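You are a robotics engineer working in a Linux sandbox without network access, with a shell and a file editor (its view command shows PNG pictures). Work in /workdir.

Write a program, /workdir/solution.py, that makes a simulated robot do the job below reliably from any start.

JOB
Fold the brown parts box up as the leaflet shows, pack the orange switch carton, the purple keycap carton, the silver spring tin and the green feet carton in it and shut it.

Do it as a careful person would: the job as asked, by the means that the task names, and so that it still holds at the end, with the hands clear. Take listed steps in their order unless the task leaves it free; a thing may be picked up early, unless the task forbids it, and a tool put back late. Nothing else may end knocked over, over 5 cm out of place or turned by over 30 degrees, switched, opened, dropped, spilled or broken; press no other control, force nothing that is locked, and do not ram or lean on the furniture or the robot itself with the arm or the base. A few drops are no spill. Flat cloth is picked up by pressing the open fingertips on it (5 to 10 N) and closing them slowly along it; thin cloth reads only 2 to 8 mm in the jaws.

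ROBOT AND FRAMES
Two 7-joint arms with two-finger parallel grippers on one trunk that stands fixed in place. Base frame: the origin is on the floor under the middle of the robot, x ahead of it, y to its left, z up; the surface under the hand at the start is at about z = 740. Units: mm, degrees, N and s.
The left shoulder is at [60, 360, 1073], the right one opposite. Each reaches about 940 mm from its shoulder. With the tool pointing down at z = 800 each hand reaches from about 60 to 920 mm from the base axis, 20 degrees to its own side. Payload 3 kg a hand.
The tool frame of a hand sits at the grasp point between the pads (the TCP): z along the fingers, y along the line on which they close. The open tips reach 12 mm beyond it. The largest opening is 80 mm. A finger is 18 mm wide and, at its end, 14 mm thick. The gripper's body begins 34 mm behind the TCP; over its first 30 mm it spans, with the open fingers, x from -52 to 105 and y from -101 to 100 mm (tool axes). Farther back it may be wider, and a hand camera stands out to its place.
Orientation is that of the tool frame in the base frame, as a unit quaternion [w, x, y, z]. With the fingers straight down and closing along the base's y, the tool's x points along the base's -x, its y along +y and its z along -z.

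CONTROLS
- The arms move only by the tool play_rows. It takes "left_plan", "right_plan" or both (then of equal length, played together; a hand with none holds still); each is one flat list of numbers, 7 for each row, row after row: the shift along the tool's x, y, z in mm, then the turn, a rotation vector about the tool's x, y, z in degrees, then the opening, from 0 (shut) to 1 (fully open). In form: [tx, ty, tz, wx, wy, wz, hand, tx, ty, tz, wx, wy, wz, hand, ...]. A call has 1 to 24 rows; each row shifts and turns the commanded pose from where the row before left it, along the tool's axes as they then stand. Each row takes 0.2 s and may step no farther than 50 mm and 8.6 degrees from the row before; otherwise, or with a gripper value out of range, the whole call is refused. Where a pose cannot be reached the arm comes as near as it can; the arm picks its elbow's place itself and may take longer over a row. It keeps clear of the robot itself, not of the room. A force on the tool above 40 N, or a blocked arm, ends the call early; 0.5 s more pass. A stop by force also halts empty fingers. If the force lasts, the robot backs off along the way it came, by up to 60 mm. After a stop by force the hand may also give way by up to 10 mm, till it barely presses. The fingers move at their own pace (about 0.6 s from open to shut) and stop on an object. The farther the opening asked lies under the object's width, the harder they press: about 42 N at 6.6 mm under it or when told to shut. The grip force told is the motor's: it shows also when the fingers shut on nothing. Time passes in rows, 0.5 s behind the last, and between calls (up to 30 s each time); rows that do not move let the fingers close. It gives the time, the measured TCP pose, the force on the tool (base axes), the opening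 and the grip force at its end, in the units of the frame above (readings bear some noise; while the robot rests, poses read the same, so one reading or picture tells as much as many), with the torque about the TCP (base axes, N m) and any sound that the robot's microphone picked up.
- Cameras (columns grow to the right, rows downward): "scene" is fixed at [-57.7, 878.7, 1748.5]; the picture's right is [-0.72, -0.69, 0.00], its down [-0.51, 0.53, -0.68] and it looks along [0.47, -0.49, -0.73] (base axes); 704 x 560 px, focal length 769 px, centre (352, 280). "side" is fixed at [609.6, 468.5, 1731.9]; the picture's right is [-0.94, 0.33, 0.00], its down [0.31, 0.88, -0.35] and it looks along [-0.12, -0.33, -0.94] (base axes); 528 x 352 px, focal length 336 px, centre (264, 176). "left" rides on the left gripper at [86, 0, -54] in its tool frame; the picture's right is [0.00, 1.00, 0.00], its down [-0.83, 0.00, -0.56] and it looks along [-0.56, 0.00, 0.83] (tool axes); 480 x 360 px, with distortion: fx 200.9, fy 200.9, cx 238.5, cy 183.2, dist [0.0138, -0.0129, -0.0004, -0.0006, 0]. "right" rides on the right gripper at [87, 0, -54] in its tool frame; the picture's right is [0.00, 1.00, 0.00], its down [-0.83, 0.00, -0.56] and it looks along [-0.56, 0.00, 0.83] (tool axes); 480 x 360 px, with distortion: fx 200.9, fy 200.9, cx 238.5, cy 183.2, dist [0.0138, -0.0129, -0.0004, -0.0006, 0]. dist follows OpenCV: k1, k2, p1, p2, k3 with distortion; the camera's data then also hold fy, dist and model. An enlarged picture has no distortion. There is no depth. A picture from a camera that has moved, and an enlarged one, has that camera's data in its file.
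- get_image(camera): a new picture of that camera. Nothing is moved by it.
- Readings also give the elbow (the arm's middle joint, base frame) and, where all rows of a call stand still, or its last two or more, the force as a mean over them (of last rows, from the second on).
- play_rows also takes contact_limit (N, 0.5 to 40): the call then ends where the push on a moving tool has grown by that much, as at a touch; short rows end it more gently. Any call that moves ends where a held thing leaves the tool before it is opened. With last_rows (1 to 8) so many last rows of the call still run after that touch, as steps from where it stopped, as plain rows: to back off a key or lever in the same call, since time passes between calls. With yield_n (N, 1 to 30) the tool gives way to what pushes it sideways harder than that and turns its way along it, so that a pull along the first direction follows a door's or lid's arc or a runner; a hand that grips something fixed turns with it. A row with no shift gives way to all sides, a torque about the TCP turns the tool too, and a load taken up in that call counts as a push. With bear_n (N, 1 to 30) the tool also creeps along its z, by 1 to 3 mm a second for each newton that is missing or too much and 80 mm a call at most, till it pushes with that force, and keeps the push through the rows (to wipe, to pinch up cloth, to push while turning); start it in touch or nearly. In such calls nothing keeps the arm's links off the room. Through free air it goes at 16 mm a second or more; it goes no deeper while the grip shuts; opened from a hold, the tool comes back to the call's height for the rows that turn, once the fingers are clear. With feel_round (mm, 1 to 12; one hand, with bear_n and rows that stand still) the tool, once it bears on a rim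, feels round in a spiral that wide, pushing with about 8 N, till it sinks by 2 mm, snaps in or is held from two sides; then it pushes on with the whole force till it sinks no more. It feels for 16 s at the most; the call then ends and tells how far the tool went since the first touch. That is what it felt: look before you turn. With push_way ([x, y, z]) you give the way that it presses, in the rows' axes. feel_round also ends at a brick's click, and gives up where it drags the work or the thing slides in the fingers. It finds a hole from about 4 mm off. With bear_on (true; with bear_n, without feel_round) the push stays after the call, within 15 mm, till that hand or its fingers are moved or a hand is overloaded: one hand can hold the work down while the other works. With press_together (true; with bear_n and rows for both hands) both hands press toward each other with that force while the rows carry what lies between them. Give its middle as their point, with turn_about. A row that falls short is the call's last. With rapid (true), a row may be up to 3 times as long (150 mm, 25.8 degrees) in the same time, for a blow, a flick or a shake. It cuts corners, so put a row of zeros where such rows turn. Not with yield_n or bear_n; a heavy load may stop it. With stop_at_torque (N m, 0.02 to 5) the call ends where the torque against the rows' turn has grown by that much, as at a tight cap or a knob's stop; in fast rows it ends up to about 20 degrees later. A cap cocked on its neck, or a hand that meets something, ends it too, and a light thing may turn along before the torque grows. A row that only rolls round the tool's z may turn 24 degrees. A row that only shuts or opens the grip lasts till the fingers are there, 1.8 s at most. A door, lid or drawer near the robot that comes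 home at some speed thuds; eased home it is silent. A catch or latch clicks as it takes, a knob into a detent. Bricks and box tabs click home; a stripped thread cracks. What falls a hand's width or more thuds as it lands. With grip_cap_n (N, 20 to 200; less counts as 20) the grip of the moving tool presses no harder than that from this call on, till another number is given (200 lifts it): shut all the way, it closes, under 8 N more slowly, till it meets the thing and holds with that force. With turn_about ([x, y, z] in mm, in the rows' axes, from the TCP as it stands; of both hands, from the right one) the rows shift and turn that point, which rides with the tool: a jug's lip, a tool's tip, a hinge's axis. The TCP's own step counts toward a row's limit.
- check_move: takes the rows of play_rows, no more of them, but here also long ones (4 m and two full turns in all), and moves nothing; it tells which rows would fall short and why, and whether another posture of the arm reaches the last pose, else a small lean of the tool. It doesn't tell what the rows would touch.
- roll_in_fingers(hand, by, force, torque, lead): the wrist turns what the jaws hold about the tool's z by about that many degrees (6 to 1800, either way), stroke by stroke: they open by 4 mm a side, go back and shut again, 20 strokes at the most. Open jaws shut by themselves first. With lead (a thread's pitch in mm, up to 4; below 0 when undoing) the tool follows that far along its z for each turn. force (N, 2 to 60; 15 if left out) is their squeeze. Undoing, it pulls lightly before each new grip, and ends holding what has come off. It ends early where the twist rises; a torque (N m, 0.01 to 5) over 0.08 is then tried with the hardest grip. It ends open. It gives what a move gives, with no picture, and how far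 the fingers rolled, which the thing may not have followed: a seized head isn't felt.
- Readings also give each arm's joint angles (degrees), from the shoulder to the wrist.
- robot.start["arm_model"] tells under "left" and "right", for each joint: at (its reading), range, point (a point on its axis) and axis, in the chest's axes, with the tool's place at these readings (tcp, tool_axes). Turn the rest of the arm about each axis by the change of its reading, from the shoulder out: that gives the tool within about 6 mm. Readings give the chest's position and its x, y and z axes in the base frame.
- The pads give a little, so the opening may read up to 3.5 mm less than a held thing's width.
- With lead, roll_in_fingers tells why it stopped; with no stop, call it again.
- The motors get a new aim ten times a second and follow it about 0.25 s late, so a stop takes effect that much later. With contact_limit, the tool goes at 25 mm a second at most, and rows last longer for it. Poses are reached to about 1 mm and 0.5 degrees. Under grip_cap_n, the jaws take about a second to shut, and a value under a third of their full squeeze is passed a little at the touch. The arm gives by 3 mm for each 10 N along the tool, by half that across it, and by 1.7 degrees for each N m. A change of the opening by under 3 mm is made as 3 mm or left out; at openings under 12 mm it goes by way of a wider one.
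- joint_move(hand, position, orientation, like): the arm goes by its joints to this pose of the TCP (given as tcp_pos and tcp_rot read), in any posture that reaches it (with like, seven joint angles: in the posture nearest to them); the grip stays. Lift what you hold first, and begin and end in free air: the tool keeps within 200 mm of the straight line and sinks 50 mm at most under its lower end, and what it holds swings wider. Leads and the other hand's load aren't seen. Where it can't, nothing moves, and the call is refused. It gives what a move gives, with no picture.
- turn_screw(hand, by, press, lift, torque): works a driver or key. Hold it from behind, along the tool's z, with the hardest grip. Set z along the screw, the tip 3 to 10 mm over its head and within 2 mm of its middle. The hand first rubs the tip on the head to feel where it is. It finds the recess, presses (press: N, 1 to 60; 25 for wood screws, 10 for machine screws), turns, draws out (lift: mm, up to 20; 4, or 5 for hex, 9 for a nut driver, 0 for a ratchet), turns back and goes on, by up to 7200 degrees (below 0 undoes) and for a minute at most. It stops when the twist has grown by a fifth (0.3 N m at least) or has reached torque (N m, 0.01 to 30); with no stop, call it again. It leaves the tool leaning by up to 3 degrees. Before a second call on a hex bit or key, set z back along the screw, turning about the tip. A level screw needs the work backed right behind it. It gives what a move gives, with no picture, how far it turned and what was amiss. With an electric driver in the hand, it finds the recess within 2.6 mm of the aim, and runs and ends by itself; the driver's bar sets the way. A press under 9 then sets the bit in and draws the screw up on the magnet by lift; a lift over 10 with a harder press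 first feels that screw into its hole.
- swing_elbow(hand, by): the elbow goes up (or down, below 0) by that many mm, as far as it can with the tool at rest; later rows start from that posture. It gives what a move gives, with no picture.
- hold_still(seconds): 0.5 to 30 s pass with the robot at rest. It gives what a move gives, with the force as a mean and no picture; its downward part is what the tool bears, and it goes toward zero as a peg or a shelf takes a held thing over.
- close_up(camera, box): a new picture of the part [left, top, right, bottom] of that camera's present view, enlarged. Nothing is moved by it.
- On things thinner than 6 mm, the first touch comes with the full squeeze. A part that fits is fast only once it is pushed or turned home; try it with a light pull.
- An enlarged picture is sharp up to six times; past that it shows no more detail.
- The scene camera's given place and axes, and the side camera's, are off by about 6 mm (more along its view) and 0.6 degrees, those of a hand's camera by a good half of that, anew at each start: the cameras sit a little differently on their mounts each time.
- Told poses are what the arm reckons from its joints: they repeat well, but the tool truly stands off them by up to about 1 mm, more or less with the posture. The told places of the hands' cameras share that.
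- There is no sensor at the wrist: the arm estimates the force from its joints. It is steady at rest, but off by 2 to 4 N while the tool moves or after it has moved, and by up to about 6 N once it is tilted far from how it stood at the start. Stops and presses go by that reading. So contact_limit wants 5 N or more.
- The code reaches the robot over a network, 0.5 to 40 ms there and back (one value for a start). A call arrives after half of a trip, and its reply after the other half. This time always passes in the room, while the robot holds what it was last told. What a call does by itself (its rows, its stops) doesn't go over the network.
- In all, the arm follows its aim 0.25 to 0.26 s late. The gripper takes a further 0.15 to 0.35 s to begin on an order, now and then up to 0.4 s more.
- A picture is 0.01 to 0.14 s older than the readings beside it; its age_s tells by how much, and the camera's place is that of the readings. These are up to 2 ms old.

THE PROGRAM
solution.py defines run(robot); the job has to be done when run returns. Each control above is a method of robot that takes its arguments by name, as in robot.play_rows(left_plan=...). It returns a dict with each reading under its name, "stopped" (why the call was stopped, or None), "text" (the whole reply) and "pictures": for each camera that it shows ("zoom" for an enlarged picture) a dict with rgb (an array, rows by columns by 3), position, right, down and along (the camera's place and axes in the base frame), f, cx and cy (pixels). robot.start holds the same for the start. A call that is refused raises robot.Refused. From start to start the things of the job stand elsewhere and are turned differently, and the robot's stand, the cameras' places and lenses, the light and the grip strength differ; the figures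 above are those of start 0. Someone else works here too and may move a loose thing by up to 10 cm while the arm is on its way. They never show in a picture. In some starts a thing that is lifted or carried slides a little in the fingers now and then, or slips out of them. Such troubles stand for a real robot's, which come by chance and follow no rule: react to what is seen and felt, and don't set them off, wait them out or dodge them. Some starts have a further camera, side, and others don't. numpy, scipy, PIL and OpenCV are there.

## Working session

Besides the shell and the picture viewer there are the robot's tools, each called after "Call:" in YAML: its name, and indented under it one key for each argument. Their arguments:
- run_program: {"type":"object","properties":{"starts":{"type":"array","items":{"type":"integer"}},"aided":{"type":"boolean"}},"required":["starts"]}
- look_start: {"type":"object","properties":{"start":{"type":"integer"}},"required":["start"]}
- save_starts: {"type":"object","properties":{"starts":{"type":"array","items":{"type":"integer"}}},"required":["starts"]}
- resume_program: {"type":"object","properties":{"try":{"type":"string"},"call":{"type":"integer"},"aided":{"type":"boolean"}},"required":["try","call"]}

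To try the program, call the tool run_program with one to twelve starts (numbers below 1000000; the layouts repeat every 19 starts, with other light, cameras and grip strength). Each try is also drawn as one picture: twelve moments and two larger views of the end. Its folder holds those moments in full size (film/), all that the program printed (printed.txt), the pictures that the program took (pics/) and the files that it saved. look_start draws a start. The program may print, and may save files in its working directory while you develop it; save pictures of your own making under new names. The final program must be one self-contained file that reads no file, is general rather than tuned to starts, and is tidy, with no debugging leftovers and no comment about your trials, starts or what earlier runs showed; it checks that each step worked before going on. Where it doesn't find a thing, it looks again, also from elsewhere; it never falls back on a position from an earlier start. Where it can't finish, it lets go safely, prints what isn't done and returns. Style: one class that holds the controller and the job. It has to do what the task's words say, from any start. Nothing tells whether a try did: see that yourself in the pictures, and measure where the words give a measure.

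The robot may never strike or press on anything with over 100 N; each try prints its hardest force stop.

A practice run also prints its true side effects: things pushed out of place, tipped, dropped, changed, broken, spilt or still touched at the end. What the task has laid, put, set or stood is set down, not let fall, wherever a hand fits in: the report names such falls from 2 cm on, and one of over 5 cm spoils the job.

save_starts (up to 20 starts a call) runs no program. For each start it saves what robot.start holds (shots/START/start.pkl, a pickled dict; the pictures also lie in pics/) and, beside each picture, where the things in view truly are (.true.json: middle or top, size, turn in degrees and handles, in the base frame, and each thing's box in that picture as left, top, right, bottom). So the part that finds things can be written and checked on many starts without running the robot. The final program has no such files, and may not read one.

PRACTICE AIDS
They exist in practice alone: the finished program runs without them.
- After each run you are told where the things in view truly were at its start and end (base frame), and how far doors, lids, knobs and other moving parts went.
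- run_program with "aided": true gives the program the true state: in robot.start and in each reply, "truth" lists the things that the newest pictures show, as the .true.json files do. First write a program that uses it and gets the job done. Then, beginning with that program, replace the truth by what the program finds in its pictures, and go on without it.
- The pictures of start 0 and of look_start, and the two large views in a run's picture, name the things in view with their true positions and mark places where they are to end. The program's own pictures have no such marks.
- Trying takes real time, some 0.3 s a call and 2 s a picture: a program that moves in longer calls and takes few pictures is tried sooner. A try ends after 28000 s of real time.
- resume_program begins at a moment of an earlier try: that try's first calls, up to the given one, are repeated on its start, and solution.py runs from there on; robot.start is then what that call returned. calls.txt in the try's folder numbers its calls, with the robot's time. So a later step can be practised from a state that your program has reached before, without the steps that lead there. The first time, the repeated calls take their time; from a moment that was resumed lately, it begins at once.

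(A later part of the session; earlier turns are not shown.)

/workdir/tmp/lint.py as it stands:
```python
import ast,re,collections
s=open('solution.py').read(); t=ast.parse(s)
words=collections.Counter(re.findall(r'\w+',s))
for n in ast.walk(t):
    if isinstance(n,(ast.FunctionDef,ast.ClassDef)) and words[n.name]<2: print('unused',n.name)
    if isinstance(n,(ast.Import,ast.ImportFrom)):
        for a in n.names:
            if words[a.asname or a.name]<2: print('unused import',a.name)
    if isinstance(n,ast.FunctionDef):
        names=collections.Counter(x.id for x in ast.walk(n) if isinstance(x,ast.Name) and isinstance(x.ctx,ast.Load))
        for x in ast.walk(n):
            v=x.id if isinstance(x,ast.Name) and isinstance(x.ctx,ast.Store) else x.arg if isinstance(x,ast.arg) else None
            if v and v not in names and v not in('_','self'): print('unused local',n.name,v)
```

```bash
cd /workdir && cat src/f_pack.py src/g_shut.py
```

```text
    # ---------------------------------------------------------------- packing

    def look_down(self, spot, camera):
        self.travel({'right': (vec(*spot[:2], TABLE + 210) + 70 * heading(camera), tool(camera), OPEN)}, 130)
        return self.photograph('right')

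    def find_part(self, name):
        """Look for a part where it was last, on the tray, in the box and round about, till it is seen lying flat."""
        spots = [self.tray_middle, self.box[:2], (420, -60), (650, -60), (420, -300), (650, -300)]
        if name in self.seen:
            spots.insert(0, np.clip(self.seen[name][:2], (420, -300), (650, 170)))
        for spot in spots:
            views = [self.look_down(spot, camera) for camera in (180, 270)]
            place = self.search_part(views, name, vec(*spot))
            if place is not None and len(self.missed) < 2:
                return place
            views.append(self.look_down(spot, 360))
            pose = self.search_upset(views, name, vec(*spot))
            if pose:
                self.lay_out(name, views, *pose)
                raise Setback(f'the {name} first had to be laid out flat')
        raise Impasse(f'the {name} was not found')

    def best_grip(self, name, views, middle, R):
        """The grip from above on a part lying any way that best clears the box and the other parts."""
        places = {part: self.search_part(views, part, middle[:2]) for part in PARTS if part != name}
        solids = self.panels(self.box, self.angle)
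        solids += [top_face(part, *place) for part, place in places.items() if place is not None]
        edges = np.vstack([np.linspace(a, b, 40) for solid in solids for a, b in itertools.combinations(solid, 2)])
        spans = list(zip(R.T, PARTS[name].size))
        if not PARTS[name].hues:
            spans += [(heading(azimuth), PARTS[name].size[0]) for azimuth in range(0, 180, 20)]
        point = vec(*middle[:2], max(middle[2] - 3, body(name, middle, R)[:, 2].max() - 33, TABLE + 8))
        choices = []
        for (axis, span), margin in itertools.product(spans, (30, 18, 8)):
            camera = wrap(2 * np.degrees(np.arctan2(-axis[0], axis[1])), 540) / 2
            pose = tip(point, tool(camera), min(OPEN, span + margin))
            x, y, z = ((edges - pose[0]) @ pose[1]).T
            fingers = (np.abs(x) < 11) & (np.abs(y) < pose[2] / 2 + np.interp(z, (-34, TIP), (26, 15))) & (z < TIP)
            clashes = (fingers | (np.abs(x) < 22) & (np.abs(y) < 102) & (z < -34)).sum()
            repeats = sum(abs(pose[1][:, 1] @ missed[1][:, 1]) > 0.9 for missed in self.missed)
            awkward = 40 * axis[2] ** 2 + 40 / (pose[2] - span) + 2 * (span < 27)
            choices.append((3 * clashes ** 0.5 + 3 * repeats + awkward, pose))
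        return min(choices, key=lambda choice: choice[0])[1]

    def lower(self, pose, step=5):
        """Come down to a base-frame pose or till something is touched. Gives the height that is left."""
        self.play({'right': [pose]}, step, may_touch=True, contact_limit=9)
        return self.measured('right')[0][2] - pose[0][2]

    def release(self):
        self.nudge('right', opening=min(OPEN, self.width('right') + 8))
        self.rise('right', 100)

    def lay_out(self, name, views, middle, R):
        """Take a part that stands, leans or is hemmed in to a free spot, and lean it over there if it may stand."""
        tin = not PARTS[name].hues
        grip = self.best_grip(name, views, middle, R)
        spot = self.free_spot([*views, self.look_down(self.tray_middle, 270)], middle, on_tray=tin)
        self.seen[name] = middle
        self.missed.append(grip)
        self.travel({'right': grip}, 130)
        self.play({'right': [shifted(grip, 35 * Z)]})
        if self.lower(grip) > 7:
            raise Setback(f'the fingers cannot get round the {name}')
        self.nudge('right', opening=0)
        if self.width('right') < 13:
            raise Setback(f'the fingers missed the {name}')
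        self.missed, self.seen[name] = [], spot
        if self.width('right') < 27:
            down = tip(spot + 50 * Z, tool(315, 225, 42), 0)
        else:
            down = tip(spot + 7 * Z, tool(315, 135, 48 if tin or abs(R[2, 2]) < 0.7 else 0), 0)
        self.travel({'right': down}, grip[0][2] + 75 - TABLE)
        self.play({'right': [(vec(*down[0][:2], TABLE + 65), down[1], 0)]}, 25)
        self.lower(down, 4)
        self.nudge('right', opening=OPEN)
        self.nudge('right', -50 * down[1][:, 2], step=15)
        self.rise('right', 130)

    def pick(self, name):
        """Come down on a part, looking again on the way, and grip it. Gives the pose of the grip."""
        width = PARTS[name].size[1]
        self.seen[name] = place = self.find_part(name)
        camera = wrap(2 * (place[2] if PARTS[name].hues else self.box[2]), 540) / 2

        def grip(up=0.0, opening=width + 13):
            turn = wrap(2 * (place[2] - camera)) / 2 if PARTS[name].hues else 0
            return tip((*place[:2], place[3] + 9 + up), tool(camera + turn), opening)

        self.missed.append(grip())
        for up in (85, 30):
            self.travel({'right': grip(up)}, 0)
            self.play({'right': [grip(up)]})
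            seen = self.fit_part([self.photograph('right')], name, place)
            if seen is None and len(self.missed) == 1:
                raise Setback(f'the {name} has moved')
            place = place if seen is None else seen
        self.play({'right': [grip(30)]})
        if self.lower(grip()) > 3:
            raise Setback(f'the fingers cannot get round the {name}')
        self.play({'right': [grip(opening=0)]})
        if not self.holds(name):
            raise Setback(f'the fingers missed the {name}')
        self.missed = []
        return grip(opening=0)

    def holds(self, name):
        return -5 < self.width('right') - PARTS[name].size[1] < 2

    def set_down(self, name):
        """Take the held part over the front wall, at once down to where a fall does no harm, and into its place."""
        (x, y), turn = PARTS[name].place, PARTS[name].turn

        def at(y, up):
            return tip((x, y, CARD + 9 + up), tool(turn), 0)

        self.approach('right', at(-105, 60), 84)
        if not self.holds(name):
            raise Setback(f'the {name} has slipped')
        self.move('right', [at(y - 12, 60), at(y, 58), at(y, 40)])
        left = self.lower(self.to_base(at(y, 6)))
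        if left > 5:
            raise Setback(f'something is in the way of the {name}')
        if left < 1.5:
            self.move('right', [at(y, -1)], 2)
        self.release()

    def pack(self, name):
        self.packed.discard(name)
        self.stand_aside('left')
        grip = self.pick(name)
        try:
            self.set_down(name)
        except Setback:
            if self.width('right') > 13:
                self.travel({'right': grip}, 90)
                self.lower(shifted(grip, -5 * Z), 4)
                self.release()
            self.seen[name] = self.measured('right')[0]
            raise
        self.seen[name] = self.own_place(name)
        self.nudge('right', opening=OPEN)
        place = self.fit_part([self.photograph('right')], name, self.own_place(name))
        if place is not None:
            self.seen[name] = place
            self.packed.add(name)

    def own_place(self, name):
        return vec(*self.at((*PARTS[name].place, 0))[:2], self.box[2] + PARTS[name].turn, TABLE + CARD)

    def is_packed(self, name):
        return name in self.packed and np.linalg.norm(self.seen[name][:2] - self.own_place(name)[:2]) < 8

    # ---------------------------------------------------------------- shutting

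    def behind_lid(self, back, lid, along=55, lean=55, depth=3, opening=OPEN):
        """The pose in which the fingertips push on the outside of the lid, so far along it."""
        R, normal = tool(270, 90, lean), vec(0, *circle(back + lid - 90))
        clear = CARD / 2 - depth + max(0, 17.5 * R[:, 0] @ normal)
        return tip(self.on_lid(back, lid, along) - 22 * X + clear * normal, R, opening, x=8.75)

    def before_flap(self, lid, flap):
        """The pose in which the edge of a pad touches the outside of the flap, with the back wall up."""
        angle = 89.5 + lid + flap
        y, z = self.on_lid(89.5, lid)[1:] + 33 * circle(angle) + CARD / 2 * circle(angle - 90)
        return self.flap_finger(y, max(z, 62))

    @staticmethod
    def flap_finger(y, z):
        return pad((52, y, z), tool(0, 270, 30), 56, 270)

    def raise_lid(self):
        """Push back wall and lid over from behind, till the flap hangs over the box.

        A fresh crease of the lid is stiff and carries the back wall up; one that was bent before is pushed close by.
        """
        back, lid = self.angle['back wall'], self.angle['lid']
        middle = ([(55, 14, 92, 55), (78, 16, 80, 55), (88, 24, 62, 55), (89, 40, 55, 55)] if lid < 10 else
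                  [(48, 18, 66, 55), (60, 22, 34, 55), (72, 24, 17, 55), (89, 22, 17, 55), (89, 40, 36, 55)])
        stations = np.array([(0, 0, 92, 45), (30, 10, 92, 50), *middle, (89, 52, 55, 55)])
        way = [[np.interp(total, stations[:, :2].sum(1), column) for column in stations.T]
               for total in np.arange(141, back + lid, -5)[::-1]]
        entry = self.behind_lid(back, lid, *way[0][2:], depth=-8, opening=32)
        entry = shifted(entry, Z * max(0, 24 - entry[0][2]))
        with self.front_held():
            self.hover('left', shifted(entry, 80 * Y), 200)
            self.angle.update({'back wall': 45, 'lid': 30})
            self.move('left', [shifted(entry, 80 * Y)])
            self.move('left', [entry], 10)
            self.move('left', [self.behind_lid(*station, depth=2, opening=32) for station in way], 12)
            self.move('left', [self.behind_lid(*way[-1], depth=2)] * 6)

    def steer_flap(self):
        """Bring the lid down while a finger turns the flap in behind the front wall, slowly, or the box would slide."""
        self.hover('right', self.flap_finger(-150, 150))
        self.move('left', [self.behind_lid(89.5, lid) for lid in (56, 60)], 6)
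        self.move('right', [self.flap_finger(*spot) for spot in ((-66, 140), (-70, 94))], 12)
        self.move('right', [self.before_flap(61.5, flap) for flap in np.linspace(60, 120, 48)])
        way = np.linspace(0, 1, 19)[1:]
        self.play({'right': [self.to_base(self.before_flap(61.5 + 9 * t, 120 - 3 * t)) for t in way],
                   'left': [self.to_base(self.behind_lid(89.5, 60 + 9 * t)) for t in way]})
        self.move('left', [self.behind_lid(89.5, lid, lean=lean) for lid, lean in ((72, 53), (74, 51))], 4)
        self.move('right', [self.flap_finger(*spot) for spot in ((-48, 62), (-62, 68), (-90, 110), (-160, 140))], 8)

    def press_lid(self):
        for lid, lean in ((80, 42), (84, 38), (88, 35), (90, 35)):
            self.move('left', [self.behind_lid(89.5, lid, lean=lean)], 4)
            if self.lag('left')[2] > 9:
                raise Setback('the flap did not go in')
        self.wait(8)
        self.nudge('left', 20 * Z, step=2)
        self.rise('left', 130)

    def shut(self):
        if self.angle['back wall'] + self.angle['lid'] < 140:
            self.bring(self.across)
            self.achieve('lay the lid open', self.is_laid_open, self.crease_flap)
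            self.raise_lid()
        else:
            self.approach('left', self.behind_lid(89.5, 52), 130)
        self.angle.update({'back wall': 89.5, 'lid': 90, 'lid flap': 90})
        self.steer_flap()
        self.press_lid()

    # ---------------------------------------------------------------- the job

    def is_shut(self):
        return self.angle['back wall'] > 80 and self.angle['back wall'] + self.angle['lid'] > 174

    def steps(self):
        def checked(what, done, work, tries):
            return what, lambda: self.achieve(what, done, work, tries)

        return [('find the blank', self.survey), ('fold the walls', self.fold_walls),
                ('fold the lid', self.fold_lid),
                *(checked(f'pack the {name}', partial(self.is_packed, name), partial(self.pack, name), 10)
                  for name in PARTS),
                checked('shut the lid', self.is_shut, self.shut, 5)]

    def do_job(self):
        steps = self.steps()
        for k, (_, step) in enumerate(steps):
            try:
                step()
            except (Setback, Impasse, ValueError, cv2.error) as why:
                self.let_go()
                print(f'Stopped: {why}. Not done: {", ".join(what for what, _ in steps[k:])}.')
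                return
        print('The box is folded, packed and shut.')


def run(robot):
    BoxPacker(robot).do_job()
```

```bash
cd /workdir && cp -r src src_backup_150 && cat src/*.py > solution.py && python3 -m py_compile solution.py && awk 'length>120' solution.py && python3 tmp/lint.py; cp solution.py solution_150.py; grep -n "truth\|open(\|pickle\|import " solution.py
```

```text
unused run
unused __init__
unused local play plan
unused local play plan
unused local search_part mask
unused local search_part mask
9:import itertools
10:from collections import namedtuple
11:from contextlib import contextmanager, suppress
12:from functools import partial
14:import cv2
15:import numpy as np
16:from scipy.ndimage import binary_dilation, binary_opening, distance_transform_edt, gaussian_filter
17:from scipy.optimize import minimize
18:from scipy.spatial.transform import Rotation
1231:    def is_laid_open(self):
```

Call:
run_program:
  starts: [7000,7001,7002,7003,7004,7005,7006,7007,7008,7009]

```text
start 7000: the program ran to its end; ended at 1005 s after 608 calls; force stops 0; side effects: none; picture: runs/150_start7000/film.png
truly, at the start (base frame, mm): brown parts box middle [525.0, 262.0, 741.0], turned -41.0 degrees; orange switch carton middle [463.0, -223.0, 754.0], turned 103.0 degrees; brown parts box inside top [526.0, 263.0, 743.0], turned -41.0 degrees; purple keycap carton middle [522.0, -117.0, 753.0], turned 96.0 degrees; silver spring tin middle [539.0, -215.0, 753.0], turned 100.0 degrees; green feet carton middle [446.0, -125.0, 753.0], turned 106.0 degrees; blue order tray middle [493.0, -173.0, 746.0], turned 100.0 degrees; teal t-shirt middle [529.0, -536.0, 786.0], its own corners (two of the hem, then the upper outer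 ends) [[627.0, -579.0, 742.0], [595.0, -560.0, 741.0], [626.0, -496.0, 770.0], [625.0, -510.0, 744.0]], the middle of its top edge [470.0, -515.0, 819.0], 12% lying open; brown parts box right side middle [617.0, 183.0, 741.0], turned to 0.0 degrees (shut 90.0, open 0.0); brown parts box front wall middle [469.0, 197.0, 741.0], turned to -0.0 degrees (shut 90.0, open 0.0); brown parts box right front ear middle [560.0, 117.0, 741.0], turned to -0.0 degrees (shut 90.0, open 0.0); brown parts box wall top middle [451.0, 176.0, 741.0], turned to -0.0 degrees (shut 90.0, open 0.0); brown parts box back wall middle [581.0, 328.0, 741.0], turned to -0.0 degrees (shut 90.0, open 0.0); brown parts box right back ear middle [673.0, 248.0, 741.0], turned to 0.0 degrees (shut 90.0, open 0.0); brown parts box inner wall middle [433.0, 155.0, 741.0], turned to -0.0 degrees (shut 90.0, open 0.0); brown parts box left side middle [433.0, 341.0, 741.0], turned to 0.0 degrees (shut 90.0, open 0.0)
truly, at the end (base frame, mm): brown parts box middle [500.0, 149.0, 741.0], turned -24.0 degrees; orange switch carton middle [510.0, 173.0, 753.0], turned -24.0 degrees; purple keycap carton middle [491.0, 131.0, 752.0], turned 156.0 degrees; silver spring tin middle [557.0, 122.0, 752.0], turned 101.0 degrees; green feet carton middle [441.0, 176.0, 752.0], turned 66.0 degrees; brown parts box wall top middle [476.0, 95.0, 791.0], turned to 88.3 degrees (shut 90.0, open 0.0); brown parts box front wall middle [475.0, 92.0, 766.0], turned to 89.4 degrees (shut 90.0, open 0.0); brown parts box inner wall middle [478.0, 99.0, 767.0], turned to 90.9 degrees (shut 90.0, open 0.0); brown parts box lid flap middle [479.0, 103.0, 765.0], turned to 85.1 degrees (shut 90.0, open 0.0); brown parts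 box lid middle [502.0, 155.0, 788.0], turned to 94.7 degrees (shut 90.0, open 0.0); brown parts box right lid wing middle [586.0, 116.0, 770.0], turned to 88.6 degrees (shut 90.0, open 0.0); brown parts box right side middle [588.0, 110.0, 766.0], turned to 89.7 degrees (shut 90.0, open 0.0); brown parts box left front ear middle [414.0, 123.0, 766.0], turned to 89.6 degrees (shut 90.0, open 0.0); brown parts box left back ear middle [460.0, 230.0, 766.0], turned to 89.5 degrees (shut 90.0, open 0.0); brown parts box back wall middle [525.0, 206.0, 766.0], turned to 88.1 degrees (shut 90.0, open 0.0); blue order tray middle [493.0, -173.0, 746.0], turned 100.0 degrees
truly, parts that move: brown parts box right side turns from 90 (shut) to 0 (open) degrees: 0 at the start, 0 to 138.2 on the way, 89.7 at the end; brown parts box front wall turns from 90 (shut) to 0 (open) degrees: -0 at the start, -0 to 91.2 on the way, 89.4 at the end; brown parts box right front ear turns from 90 (shut) to 0 (open) degrees: -0 at the start, -7.5 to 144.6 on the way, 89.6 at the end; brown parts box wall top turns from 90 (shut) to 0 (open) degrees: -0 at the start, -0 to 93.1 on the way, 88.3 at the end; brown parts box back wall turns from 90 (shut) to 0 (open) degrees: -0 at the start, -1 to 90.9 on the way, 88.1 at the end; brown parts box right back ear turns from 90 (shut) to 0 (open) degrees: 0 at the start, -7.5 to 145.4 on the way, 89.4 at the end; brown parts box inner wall turns from 90 (shut) to 0 (open) degrees: -0 at the start, -0 to 109.4 on the way, 90.9 at the end; brown parts box left side turns from 90 (shut) to 0 (open) degrees: 0 at the start, 0 to 140.2 on the way, 89.7 at the end
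pack the green feet carton: the green feet carton has moved
The box is folded, packed and shut.

start 7001: the program ran to its end; ended at 1067 s after 643 calls; force stops 2, the hardest at 40 N; side effects: none; picture: runs/150_start7001/film.png
truly, at the start (base frame, mm): brown parts box middle [470.0, 262.0, 741.0], turned -133.0 degrees; orange switch carton middle [456.0, -127.0, 754.0], turned -45.0 degrees; brown parts box inside top [471.0, 261.0, 743.0], turned -133.0 degrees; purple keycap carton middle [464.0, -248.0, 753.0], turned -52.0 degrees; silver spring tin middle [397.0, -174.0, 753.0], turned -48.0 degrees; green feet carton middle [523.0, -201.0, 753.0], turned -42.0 degrees; blue order tray middle [458.0, -186.0, 746.0], turned -48.0 degrees; brown parts box front wall middle [407.0, 321.0, 741.0], turned to -0.0 degrees (shut 90.0, open 0.0); brown parts box back wall middle [532.0, 203.0, 741.0], turned to -0.0 degrees (shut 90.0, open 0.0); brown parts box right side middle [387.0, 174.0, 741.0], turned to 0.0 degrees (shut 90.0, open 0.0); brown parts box wall top middle [387.0, 340.0, 741.0], turned to -0.0 degrees (shut 90.0, open 0.0); brown parts box left side middle [553.0, 350.0, 741.0], turned to 0.0 degrees (shut 90.0, open 0.0); brown parts box right front ear middle [323.0, 234.0, 741.0], turned to -0.0 degrees (shut 90.0, open 0.0); brown parts box inner wall middle [367.0, 359.0, 741.0], turned to -0.0 degrees (shut 90.0, open 0.0); brown parts box right back ear middle [449.0, 115.0, 741.0], turned to 0.0 degrees (shut 90.0, open 0.0); brown parts box left front ear middle [489.0, 410.0, 741.0], turned to -0.0 degrees (shut 90.0, open 0.0)
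truly, at the end (base frame, mm): brown parts box middle [500.0, 148.0, 741.0], turned -24.0 degrees; orange switch carton middle [510.0, 172.0, 753.0], turned 156.0 degrees; brown parts box inside top [500.0, 150.0, 743.0], turned -24.0 degrees; purple keycap carton middle [492.0, 129.0, 752.0], turned -25.0 degrees; silver spring tin middle [558.0, 119.0, 752.0], turned -49.0 degrees; green feet carton middle [443.0, 172.0, 752.0], turned -114.0 degrees; brown parts box wall top middle [476.0, 95.0, 791.0], turned to 88.9 degrees (shut 90.0, open 0.0); brown parts box right front ear middle [537.0, 67.0, 766.0], turned to 89.6 degrees (shut 90.0, open 0.0); brown parts box front wall middle [474.0, 92.0, 766.0], turned to 89.4 degrees (shut 90.0, open 0.0); brown parts box inner wall middle [477.0, 98.0, 767.0], turned to 90.3 degrees (shut 90.0, open 0.0); brown parts box lid flap middle [479.0, 102.0, 766.0], turned to 85.2 degrees (shut 90.0, open 0.0); brown parts box right lid wing middle [585.0, 115.0, 770.0], turned to 91.9 degrees (shut 90.0, open 0.0); brown parts box lid middle [503.0, 155.0, 788.0], turned to 94.5 degrees (shut 90.0, open 0.0); brown parts box right side middle [588.0, 109.0, 766.0], turned to 89.6 degrees (shut 90.0, open 0.0); brown parts box left back ear middle [461.0, 230.0, 766.0], turned to 89.4 degrees (shut 90.0, open 0.0); brown parts box left front ear middle [414.0, 123.0, 766.0], turned to 89.6 degrees (shut 90.0, open 0.0)
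truly, parts that move: brown parts box front wall turns from 90 (shut) to 0 (open) degrees: -0 at the start, -0 to 91.1 on the way, 89.4 at the end; brown parts box back wall turns from 90 (shut) to 0 (open) degrees: -0 at the start, -1.1 to 90.6 on the way, 87.6 at the end; brown parts box right side turns from 90 (shut) to 0 (open) degrees: 0 at the start, 0 to 138.7 on the way, 89.6 at the end; brown parts box wall top turns from 90 (shut) to 0 (open) degrees: -0 at the start, -0 to 94.2 on the way, 88.9 at the end; brown parts box left side turns from 90 (shut) to 0 (open) degrees: 0 at the start, 0 to 139.4 on the way, 89.6 at the end; brown parts box right front ear turns from 90 (shut) to 0 (open) degrees: -0 at the start, -8.5 to 146 on the way, 89.6 at the end; brown parts box inner wall turns from 90 (shut) to 0 (open) degrees: -0 at the start, -0 to 108.8 on the way, 90.3 at the end; brown parts box right back ear turns from 90 (shut) to 0 (open) degrees: 0 at the start, -8.5 to 145.4 on the way, 89.4 at the end
raise a side: stopped in row 6 (left hand): the force on the tool passed its limit at 40 N (the readings are from after the stop); the commanded pose is now the measured one
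raise a side: stopped in row 6 (left hand): the force on the tool passed its limit at 40 N (the readings are from after the stop); the commanded pose is now the measured one
The box is folded, packed and shut.

start 7002: the program ran to its end; ended at 1018 s after 609 calls; force stops 0; side effects: none; picture: runs/150_start7002/film.png
truly, at the start (base frame, mm): brown parts box middle [512.0, 193.0, 741.0], turned 0.0 degrees; orange switch carton middle [486.0, -266.0, 754.0], turned -167.0 degrees; brown parts box inside top [512.0, 195.0, 743.0], turned 0.0 degrees; purple keycap carton middle [380.0, -207.0, 753.0], turned -174.0 degrees; silver spring tin middle [478.0, -190.0, 753.0], turned -170.0 degrees; green feet carton middle [388.0, -283.0, 753.0], turned -164.0 degrees; blue order tray middle [435.0, -236.0, 746.0], turned -170.0 degrees; teal t-shirt middle [479.0, -536.0, 786.0], its own corners (two of the hem, then the upper outer ends) [[577.0, -579.0, 742.0], [545.0, -560.0, 741.0], [575.0, -496.0, 770.0], [575.0, -511.0, 744.0]], the middle of its top edge [420.0, -515.0, 819.0], 12% lying open; brown parts box front wall middle [512.0, 107.0, 741.0], turned to -0.0 degrees (shut 90.0, open 0.0); brown parts box wall top middle [512.0, 79.0, 741.0], turned to -0.0 degrees (shut 90.0, open 0.0); brown parts box inner wall middle [512.0, 52.0, 741.0], turned to -0.0 degrees (shut 90.0, open 0.0); brown parts box right front ear middle [633.0, 106.0, 741.0], turned to -0.0 degrees (shut 90.0, open 0.0); brown parts box right side middle [633.0, 193.0, 741.0], turned to 0.0 degrees (shut 90.0, open 0.0); brown parts box back wall middle [512.0, 279.0, 741.0], turned to -0.0 degrees (shut 90.0, open 0.0); brown parts box left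 front ear middle [391.0, 105.0, 741.0], turned to -0.0 degrees (shut 90.0, open 0.0); brown parts box left side middle [391.0, 193.0, 741.0], turned to 0.0 degrees (shut 90.0, open 0.0)
truly, at the end (base frame, mm): brown parts box middle [498.0, 148.0, 741.0], turned -24.0 degrees; orange switch carton middle [509.0, 170.0, 753.0], turned 155.0 degrees; brown parts box inside top [499.0, 149.0, 743.0], turned -24.0 degrees; purple keycap carton middle [490.0, 128.0, 752.0], turned 156.0 degrees; silver spring tin middle [555.0, 120.0, 752.0], turned -173.0 degrees; green feet carton middle [441.0, 173.0, 752.0], turned 66.0 degrees; brown parts box wall top middle [474.0, 94.0, 791.0], turned to 87.5 degrees (shut 90.0, open 0.0); brown parts box front wall middle [473.0, 91.0, 766.0], turned to 89.4 degrees (shut 90.0, open 0.0); brown parts box inner wall middle [476.0, 98.0, 767.0], turned to 91.6 degrees (shut 90.0, open 0.0); brown parts box lid flap middle [478.0, 102.0, 767.0], turned to 85.4 degrees (shut 90.0, open 0.0); brown parts box lid middle [501.0, 154.0, 789.0], turned to 94.3 degrees (shut 90.0, open 0.0); brown parts box right lid wing middle [584.0, 115.0, 771.0], turned to 89.8 degrees (shut 90.0, open 0.0); brown parts box right side middle [586.0, 109.0, 766.0], turned to 89.6 degrees (shut 90.0, open 0.0); brown parts box left front ear middle [413.0, 122.0, 766.0], turned to 89.6 degrees (shut 90.0, open 0.0); brown parts box left back ear middle [459.0, 229.0, 766.0], turned to 89.4 degrees (shut 90.0, open 0.0); brown parts box back wall middle [524.0, 205.0, 766.0], turned to 87.5 degrees (shut 90.0, open 0.0)
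truly, parts that move: brown parts box front wall turns from 90 (shut) to 0 (open) degrees: -0 at the start, -0 to 91.2 on the way, 89.4 at the end; brown parts box wall top turns from 90 (shut) to 0 (open) degrees: -0 at the start, -0 to 92.2 on the way, 87.5 at the end; brown parts box inner wall turns from 90 (shut) to 0 (open) degrees: -0 at the start, -0 to 107.6 on the way, 91.6 at the end; brown parts box right front ear turns from 90 (shut) to 0 (open) degrees: -0 at the start, -6.6 to 144.9 on the way, 89.6 at the end; brown parts box right side turns from 90 (shut) to 0 (open) degrees: 0 at the start, 0 to 137.8 on the way, 89.6 at the end; brown parts box back wall turns from 90 (shut) to 0 (open) degrees: -0 at the start, -0.9 to 91.3 on the way, 87.5 at the end; brown parts box left front ear turns from 90 (shut) to 0 (open) degrees: -0 at the start, -11 to 144.8 on the way, 89.6 at the end; brown parts box left side turns from 90 (shut) to 0 (open) degrees: 0 at the start, 0 to 139.8 on the way, 89.6 at the end
pack the green feet carton: the green feet carton has moved
The box is folded, packed and shut.

start 7003: the program ran to its end; ended at 983 s after 588 calls; force stops 0; side effects: none; picture: runs/150_start7003/film.png
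truly, at the start (base frame, mm): brown parts box middle [491.0, 319.0, 741.0], turned 23.0 degrees; orange switch carton middle [462.0, -117.0, 754.0], turned 15.0 degrees; brown parts box inside top [490.0, 320.0, 743.0], turned 23.0 degrees; purple keycap carton middle [570.0, -171.0, 753.0], turned 8.0 degrees; silver spring tin middle [473.0, -192.0, 753.0], turned 12.0 degrees; green feet carton middle [559.0, -96.0, 753.0], turned 18.0 degrees; blue order tray middle [514.0, -145.0, 746.0], turned 12.0 degrees; brown parts box front wall middle [524.0, 239.0, 741.0], turned to -0.0 degrees (shut 90.0, open 0.0); brown parts box wall top middle [535.0, 214.0, 741.0], turned to -0.0 degrees (shut 90.0, open 0.0); brown parts box inner wall middle [546.0, 188.0, 741.0], turned to -0.0 degrees (shut 90.0, open 0.0); brown parts box right front ear middle [636.0, 285.0, 741.0], turned to -0.0 degrees (shut 90.0, open 0.0); brown parts box left front ear middle [413.0, 191.0, 741.0], turned to -0.0 degrees (shut 90.0, open 0.0); brown parts box right side middle [602.0, 366.0, 741.0], turned to 0.0 degrees (shut 90.0, open 0.0); brown parts box left side middle [379.0, 272.0, 741.0], turned to 0.0 degrees (shut 90.0, open 0.0); brown parts box back wall middle [457.0, 398.0, 741.0], turned to -0.0 degrees (shut 90.0, open 0.0); brown parts box right back ear middle [569.0, 445.0, 741.0], turned to 0.0 degrees (shut 90.0, open 0.0)
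truly, at the end (base frame, mm): brown parts box middle [499.0, 151.0, 741.0], turned -23.0 degrees; orange switch carton middle [509.0, 175.0, 753.0], turned -23.0 degrees; purple keycap carton middle [492.0, 132.0, 752.0], turned -23.0 degrees; silver spring tin middle [557.0, 124.0, 752.0], turned 14.0 degrees; green feet carton middle [441.0, 175.0, 752.0], turned -113.0 degrees; brown parts box wall top middle [476.0, 97.0, 791.0], turned to 87.2 degrees (shut 90.0, open 0.0); brown parts box front wall middle [474.0, 94.0, 766.0], turned to 89.4 degrees (shut 90.0, open 0.0); brown parts box lid flap middle [479.0, 105.0, 769.0], turned to 86.6 degrees (shut 90.0, open 0.0); brown parts box inner wall middle [477.0, 101.0, 767.0], turned to 92.0 degrees (shut 90.0, open 0.0); brown parts box lid middle [502.0, 157.0, 790.0], turned to 93.0 degrees (shut 90.0, open 0.0); brown parts box right lid wing middle [585.0, 119.0, 772.0], turned to 91.2 degrees (shut 90.0, open 0.0); brown parts box right side middle [588.0, 112.0, 766.0], turned to 89.4 degrees (shut 90.0, open 0.0); brown parts box left front ear middle [414.0, 124.0, 766.0], turned to 89.6 degrees (shut 90.0, open 0.0); brown parts box left back ear middle [459.0, 232.0, 766.0], turned to 89.4 degrees (shut 90.0, open 0.0); brown parts box back wall middle [524.0, 208.0, 766.0], turned to 87.4 degrees (shut 90.0, open 0.0); blue order tray middle [514.0, -145.0, 746.0], turned 12.0 degrees
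truly, parts that move: brown parts box front wall turns from 90 (shut) to 0 (open) degrees: -0 at the start, -0 to 91.2 on the way, 89.4 at the end; brown parts box wall top turns from 90 (shut) to 0 (open) degrees: -0 at the start, -0 to 92.6 on the way, 87.2 at the end; brown parts box inner wall turns from 90 (shut) to 0 (open) degrees: -0 at the start, -0 to 108.5 on the way, 92 at the end; brown parts box right front ear turns from 90 (shut) to 0 (open) degrees: -0 at the start, -7.9 to 144.7 on the way, 89.6 at the end; brown parts box left front ear turns from 90 (shut) to 0 (open) degrees: -0 at the start, -9.6 to 145 on the way, 89.6 at the end; brown parts box right side turns from 90 (shut) to 0 (open) degrees: 0 at the start, 0 to 138.3 on the way, 89.4 at the end; brown parts box left side turns from 90 (shut) to 0 (open) degrees: 0 at the start, 0 to 139.2 on the way, 89.4 at the end; brown parts box back wall turns from 90 (shut) to 0 (open) degrees: -0 at the start, -1 to 90.9 on the way, 87.4 at the end
The box is folded, packed and shut.

start 7004: the program ran to its end; ended at 1015 s after 610 calls; force stops 0; side effects: none; picture: runs/150_start7004/film.png
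truly, at the start (base frame, mm): brown parts box middle [597.0, 182.0, 741.0], turned -14.0 degrees; orange switch carton middle [589.0, -191.0, 754.0], turned -155.0 degrees; brown parts box inside top [597.0, 184.0, 743.0], turned -14.0 degrees; purple keycap carton middle [473.0, -156.0, 753.0], turned -162.0 degrees; silver spring tin middle [565.0, -119.0, 753.0], turned -158.0 degrees; green feet carton middle [496.0, -229.0, 753.0], turned -152.0 degrees; brown parts box left side middle [479.0, 211.0, 741.0], turned to 0.0 degrees (shut 90.0, open 0.0); brown parts box left front ear middle [458.0, 126.0, 741.0], turned to -0.0 degrees (shut 90.0, open 0.0); brown parts box left back ear middle [500.0, 294.0, 741.0], turned to 0.0 degrees (shut 90.0, open 0.0); blue order tray middle [533.0, -173.0, 746.0], turned -158.0 degrees; brown parts box front wall middle [576.0, 98.0, 741.0], turned to -0.0 degrees (shut 90.0, open 0.0); brown parts box back wall middle [617.0, 266.0, 741.0], turned to -0.0 degrees (shut 90.0, open 0.0); brown parts box wall top middle [569.0, 71.0, 741.0], turned to -0.0 degrees (shut 90.0, open 0.0); brown parts box left lid wing middle [531.0, 374.0, 741.0], turned to 0.0 degrees (shut 90.0, open 0.0); brown parts box inner wall middle [563.0, 45.0, 741.0], turned to -0.0 degrees (shut 90.0, open 0.0); brown parts box lid middle [637.0, 345.0, 741.0], turned to -0.0 degrees (shut 90.0, open 0.0)
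truly, at the end (base frame, mm): brown parts box middle [501.0, 149.0, 741.0], turned -24.0 degrees; orange switch carton middle [511.0, 174.0, 753.0], turned 156.0 degrees; brown parts box inside top [502.0, 150.0, 743.0], turned -24.0 degrees; purple keycap carton middle [492.0, 130.0, 752.0], turned 156.0 degrees; silver spring tin middle [559.0, 122.0, 752.0], turned -158.0 degrees; green feet carton middle [443.0, 175.0, 752.0], turned 66.0 degrees; brown parts box wall top middle [478.0, 95.0, 791.0], turned to 88.4 degrees (shut 90.0, open 0.0); brown parts box right front ear middle [539.0, 68.0, 766.0], turned to 89.6 degrees (shut 90.0, open 0.0); brown parts box lid flap middle [481.0, 103.0, 770.0], turned to 87.1 degrees (shut 90.0, open 0.0); brown parts box front wall middle [476.0, 92.0, 766.0], turned to 89.4 degrees (shut 90.0, open 0.0); brown parts box inner wall middle [479.0, 99.0, 767.0], turned to 90.8 degrees (shut 90.0, open 0.0); brown parts box lid middle [504.0, 155.0, 791.0], turned to 92.5 degrees (shut 90.0, open 0.0); brown parts box right lid wing middle [587.0, 116.0, 773.0], turned to 91.5 degrees (shut 90.0, open 0.0); brown parts box right side middle [590.0, 109.0, 766.0], turned to 89.4 degrees (shut 90.0, open 0.0); brown parts box left front ear middle [416.0, 123.0, 766.0], turned to 89.6 degrees (shut 90.0, open 0.0); brown parts box left back ear middle [462.0, 230.0, 766.0], turned to 89.4 degrees (shut 90.0, open 0.0)
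truly, parts that move: brown parts box left side turns from 90 (shut) to 0 (open) degrees: 0 at the start, 0 to 138.2 on the way, 89.4 at the end; brown parts box left front ear turns from 90 (shut) to 0 (open) degrees: -0 at the start, -7.5 to 144.5 on the way, 89.6 at the end; brown parts box left back ear turns from 90 (shut) to 0 (open) degrees: 0 at the start, -7.5 to 145.1 on the way, 89.4 at the end; brown parts box front wall turns from 90 (shut) to 0 (open) degrees: -0 at the start, -0 to 91.2 on the way, 89.4 at the end; brown parts box back wall turns from 90 (shut) to 0 (open) degrees: -0 at the start, -1 to 90.9 on the way, 87.4 at the end; brown parts box wall top turns from 90 (shut) to 0 (open) degrees: -0 at the start, -0 to 92.7 on the way, 88.4 at the end; brown parts box left lid wing turns from 90 (shut) to 0 (open) degrees: 0 at the start, 0 to 152.8 on the way, 89.7 at the end; brown parts box inner wall turns from 90 (shut) to 0 (open) degrees: -0 at the start, -0 to 107.8 on the way, 90.8 at the end
pack the green feet carton: the green feet carton has moved
The box is folded, packed and shut.

start 7005: the program ran to its end; ended at 976 s after 589 calls; force stops 0; side effects: none; picture: runs/150_start7005/film.png
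truly, at the start (base frame, mm): brown parts box middle [464.0, 283.0, 741.0], turned -43.0 degrees; orange switch carton middle [452.0, -113.0, 754.0], turned -62.0 degrees; brown parts box inside top [465.0, 284.0, 743.0], turned -43.0 degrees; purple keycap carton middle [422.0, -231.0, 753.0], turned -69.0 degrees; silver spring tin middle [381.0, -140.0, 753.0], turned -65.0 degrees; green feet carton middle [494.0, -204.0, 753.0], turned -59.0 degrees; brown parts box right front ear middle [494.0, 137.0, 741.0], turned to -0.0 degrees (shut 90.0, open 0.0); brown parts box right side middle [553.0, 201.0, 741.0], turned to 0.0 degrees (shut 90.0, open 0.0); brown parts box front wall middle [406.0, 220.0, 741.0], turned to -0.0 degrees (shut 90.0, open 0.0); brown parts box wall top middle [387.0, 199.0, 741.0], turned to -0.0 degrees (shut 90.0, open 0.0); brown parts box inner wall middle [368.0, 179.0, 741.0], turned to -0.0 degrees (shut 90.0, open 0.0); brown parts box right back ear middle [611.0, 264.0, 741.0], turned to 0.0 degrees (shut 90.0, open 0.0); blue order tray middle [436.0, -170.0, 746.0], turned -65.0 degrees; brown parts box back wall middle [523.0, 346.0, 741.0], turned to -0.0 degrees (shut 90.0, open 0.0); brown parts box left front ear middle [316.0, 301.0, 741.0], turned to -0.0 degrees (shut 90.0, open 0.0); brown parts box right lid wing middle [660.0, 333.0, 741.0], turned to 0.0 degrees (shut 90.0, open 0.0)
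truly, at the end (base frame, mm): brown parts box middle [502.0, 148.0, 741.0], turned -25.0 degrees; orange switch carton middle [513.0, 172.0, 753.0], turned 154.0 degrees; purple keycap carton middle [493.0, 131.0, 752.0], turned -26.0 degrees; silver spring tin middle [560.0, 118.0, 752.0], turned -65.0 degrees; green feet carton middle [445.0, 178.0, 752.0], turned -116.0 degrees; brown parts box wall top middle [477.0, 95.0, 791.0], turned to 87.1 degrees (shut 90.0, open 0.0); brown parts box right front ear middle [538.0, 66.0, 766.0], turned to 89.6 degrees (shut 90.0, open 0.0); brown parts box front wall middle [476.0, 92.0, 766.0], turned to 89.4 degrees (shut 90.0, open 0.0); brown parts box inner wall middle [479.0, 99.0, 767.0], turned to 92.1 degrees (shut 90.0, open 0.0); brown parts box lid flap middle [481.0, 103.0, 768.0], turned to 85.9 degrees (shut 90.0, open 0.0); brown parts box right lid wing middle [588.0, 113.0, 771.0], turned to 89.9 degrees (shut 90.0, open 0.0); brown parts box lid middle [505.0, 154.0, 789.0], turned to 93.8 degrees (shut 90.0, open 0.0); brown parts box right side middle [590.0, 107.0, 766.0], turned to 89.5 degrees (shut 90.0, open 0.0); brown parts box left back ear middle [465.0, 230.0, 766.0], turned to 89.5 degrees (shut 90.0, open 0.0); brown parts box left front ear middle [416.0, 124.0, 766.0], turned to 89.6 degrees (shut 90.0, open 0.0); brown parts box back wall middle [529.0, 205.0, 766.0], turned to 87.5 degrees (shut 90.0, open 0.0)
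truly, parts that move: brown parts box right front ear turns from 90 (shut) to 0 (open) degrees: -0 at the start, -7.8 to 145.8 on the way, 89.6 at the end; brown parts box right side turns from 90 (shut) to 0 (open) degrees: 0 at the start, 0 to 138.3 on the way, 89.5 at the end; brown parts box front wall turns from 90 (shut) to 0 (open) degrees: -0 at the start, -0 to 91.2 on the way, 89.4 at the end; brown parts box wall top turns from 90 (shut) to 0 (open) degrees: -0 at the start, -0 to 91.4 on the way, 87.1 at the end; brown parts box inner wall turns from 90 (shut) to 0 (open) degrees: -0 at the start, -0 to 107.5 on the way, 92.1 at the end; brown parts box right back ear turns from 90 (shut) to 0 (open) degrees: 0 at the start, -7.8 to 144.7 on the way, 89.7 at the end; brown parts box back wall turns from 90 (shut) to 0 (open) degrees: -0 at the start, -0.9 to 90.6 on the way, 87.5 at the end; brown parts box left front ear turns from 90 (shut) to 0 (open) degrees: -0 at the start, -9.4 to 144.4 on the way, 89.6 at the end
The box is folded, packed and shut.

start 7006: the program ran to its end; ended at 1117 s after 733 calls; force stops 0; side effects: none; picture: runs/150_start7006/film.png
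truly, at the start (base frame, mm): brown parts box middle [526.0, 215.0, 741.0], turned -62.0 degrees; orange switch carton middle [463.0, -165.0, 754.0], turned 113.0 degrees; brown parts box inside top [528.0, 215.0, 743.0], turned -62.0 degrees; purple keycap carton middle [502.0, -50.0, 753.0], turned 106.0 degrees; silver spring tin middle [536.0, -144.0, 753.0], turned 110.0 degrees; green feet carton middle [429.0, -71.0, 753.0], turned 116.0 degrees; brown parts box left back ear middle [545.0, 362.0, 741.0], turned to 0.0 degrees (shut 90.0, open 0.0); brown parts box left lid wing middle [625.0, 392.0, 741.0], turned to 0.0 degrees (shut 90.0, open 0.0); brown parts box back wall middle [603.0, 255.0, 741.0], turned to -0.0 degrees (shut 90.0, open 0.0); brown parts box left side middle [469.0, 321.0, 741.0], turned to 0.0 degrees (shut 90.0, open 0.0); brown parts box lid middle [674.0, 293.0, 741.0], turned to -0.0 degrees (shut 90.0, open 0.0); brown parts box lid flap middle [742.0, 329.0, 741.0], turned to 0.0 degrees (shut 90.0, open 0.0); brown parts box left front ear middle [392.0, 280.0, 741.0], turned to -0.0 degrees (shut 90.0, open 0.0); blue order tray middle [483.0, -110.0, 746.0], turned 110.0 degrees; brown parts box front wall middle [450.0, 174.0, 741.0], turned to -0.0 degrees (shut 90.0, open 0.0); brown parts box right lid wing middle [728.0, 198.0, 741.0], turned to 0.0 degrees (shut 90.0, open 0.0)
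truly, at the end (base frame, mm): brown parts box middle [502.0, 153.0, 741.0], turned -26.0 degrees; orange switch carton middle [513.0, 177.0, 753.0], turned -26.0 degrees; brown parts box inside top [503.0, 155.0, 743.0], turned -26.0 degrees; purple keycap carton middle [493.0, 136.0, 752.0], turned 154.0 degrees; silver spring tin middle [558.0, 124.0, 752.0], turned 109.0 degrees; green feet carton middle [429.0, -71.0, 753.0], turned 116.0 degrees; brown parts box lid flap middle [599.0, 353.0, 802.0], turned to 65.9 degrees (shut 90.0, open 0.0); brown parts box left lid wing middle [490.0, 339.0, 786.0], turned to 90.6 degrees (shut 90.0, open 0.0); brown parts box wall top middle [477.0, 101.0, 791.0], turned to 86.4 degrees (shut 90.0, open 0.0); brown parts box right front ear middle [538.0, 71.0, 766.0], turned to 89.6 degrees (shut 90.0, open 0.0); brown parts box lid middle [574.0, 301.0, 768.0], turned to -0.3 degrees (shut 90.0, open 0.0); brown parts box front wall middle [476.0, 98.0, 766.0], turned to 89.4 degrees (shut 90.0, open 0.0); brown parts box inner wall middle [479.0, 104.0, 767.0], turned to 92.7 degrees (shut 90.0, open 0.0); brown parts box right side middle [590.0, 111.0, 766.0], turned to 89.1 degrees (shut 90.0, open 0.0); blue order tray middle [483.0, -110.0, 746.0], turned 110.0 degrees; brown parts box left back ear middle [466.0, 238.0, 766.0], turned to 85.4 degrees (shut 90.0, open 0.0)
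truly, parts that move: brown parts box left back ear turns from 90 (shut) to 0 (open) degrees: 0 at the start, -10.8 to 145.3 on the way, 85.4 at the end; brown parts box left lid wing turns from 90 (shut) to 0 (open) degrees: 0 at the start, 0 to 153.3 on the way, 90.6 at the end; brown parts box back wall turns from 90 (shut) to 0 (open) degrees: -0 at the start, -1 to 91 on the way, 14.7 at the end; brown parts box left side turns from 90 (shut) to 0 (open) degrees: 0 at the start, 0 to 139.7 on the way, 89.1 at the end; brown parts box lid turns from 90 (shut) to 0 (open) degrees: -0 at the start, -0.4 to 1.3 on the way, -0.3 at the end; brown parts box lid flap turns from 90 (shut) to 0 (open) degrees: 0 at the start, 0 to 113.4 on the way, 65.9 at the end; brown parts box left front ear turns from 90 (shut) to 0 (open) degrees: -0 at the start, -10.8 to 144.6 on the way, 89.6 at the end; brown parts box front wall turns from 90 (shut) to 0 (open) degrees: -0 at the start, -0 to 91.2 on the way, 89.4 at the end
pack the silver spring tin: the silver spring tin has moved
pack the silver spring tin: the silver spring tin has moved
pack the silver spring tin: the silver spring tin has moved
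pack the silver spring tin: the silver spring tin has moved
pack the silver spring tin: the silver spring tin has moved
Stopped: could not pack the silver spring tin. Not done: pack the silver spring tin, pack the green feet carton, shut the lid.

start 7007: the program ran to its end; ended at 1006 s after 590 calls; force stops 0; side effects: none; picture: runs/150_start7007/film.png
truly, at the start (base frame, mm): brown parts box middle [456.0, 42.0, 741.0], turned -15.0 degrees; orange switch carton middle [457.0, -306.0, 754.0], turned 79.0 degrees; brown parts box inside top [457.0, 44.0, 743.0], turned -15.0 degrees; purple keycap carton middle [553.0, -231.0, 753.0], turned 72.0 degrees; silver spring tin middle [529.0, -328.0, 753.0], turned 76.0 degrees; green feet carton middle [480.0, -208.0, 753.0], turned 82.0 degrees; brown parts box back wall middle [479.0, 125.0, 741.0], turned to -0.0 degrees (shut 90.0, open 0.0); brown parts box right side middle [573.0, 10.0, 741.0], turned to 0.0 degrees (shut 90.0, open 0.0); brown parts box right back ear middle [596.0, 93.0, 741.0], turned to 0.0 degrees (shut 90.0, open 0.0); brown parts box front wall middle [433.0, -41.0, 741.0], turned to -0.0 degrees (shut 90.0, open 0.0); brown parts box lid middle [501.0, 203.0, 741.0], turned to -0.0 degrees (shut 90.0, open 0.0); brown parts box left side middle [339.0, 74.0, 741.0], turned to 0.0 degrees (shut 90.0, open 0.0); brown parts box left back ear middle [362.0, 157.0, 741.0], turned to 0.0 degrees (shut 90.0, open 0.0); brown parts box wall top middle [426.0, -68.0, 741.0], turned to -0.0 degrees (shut 90.0, open 0.0); brown parts box right lid wing middle [607.0, 177.0, 741.0], turned to 0.0 degrees (shut 90.0, open 0.0); brown parts box right front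 ear middle [550.0, -74.0, 741.0], turned to -0.0 degrees (shut 90.0, open 0.0)
truly, at the end (base frame, mm): brown parts box middle [498.0, 150.0, 741.0], turned -24.0 degrees; orange switch carton middle [511.0, 171.0, 753.0], turned -24.0 degrees; purple keycap carton middle [490.0, 131.0, 752.0], turned -24.0 degrees; silver spring tin middle [554.0, 122.0, 752.0], turned 77.0 degrees; green feet carton middle [443.0, 175.0, 752.0], turned -115.0 degrees; brown parts box wall top middle [474.0, 97.0, 791.0], turned to 86.9 degrees (shut 90.0, open 0.0); brown parts box right front ear middle [536.0, 69.0, 766.0], turned to 89.6 degrees (shut 90.0, open 0.0); brown parts box front wall middle [473.0, 94.0, 766.0], turned to 89.4 degrees (shut 90.0, open 0.0); brown parts box lid flap middle [478.0, 104.0, 769.0], turned to 86.4 degrees (shut 90.0, open 0.0); brown parts box inner wall middle [476.0, 100.0, 767.0], turned to 92.3 degrees (shut 90.0, open 0.0); brown parts box right lid wing middle [584.0, 116.0, 772.0], turned to 89.7 degrees (shut 90.0, open 0.0); brown parts box lid middle [501.0, 156.0, 790.0], turned to 93.3 degrees (shut 90.0, open 0.0); brown parts box right side middle [586.0, 110.0, 766.0], turned to 89.4 degrees (shut 90.0, open 0.0); brown parts box left back ear middle [460.0, 232.0, 766.0], turned to 89.4 degrees (shut 90.0, open 0.0); brown parts box left front ear middle [413.0, 125.0, 766.0], turned to 89.6 degrees (shut 90.0, open 0.0); brown parts box back wall middle [524.0, 207.0, 766.0], turned to 87.4 degrees (shut 90.0, open 0.0)
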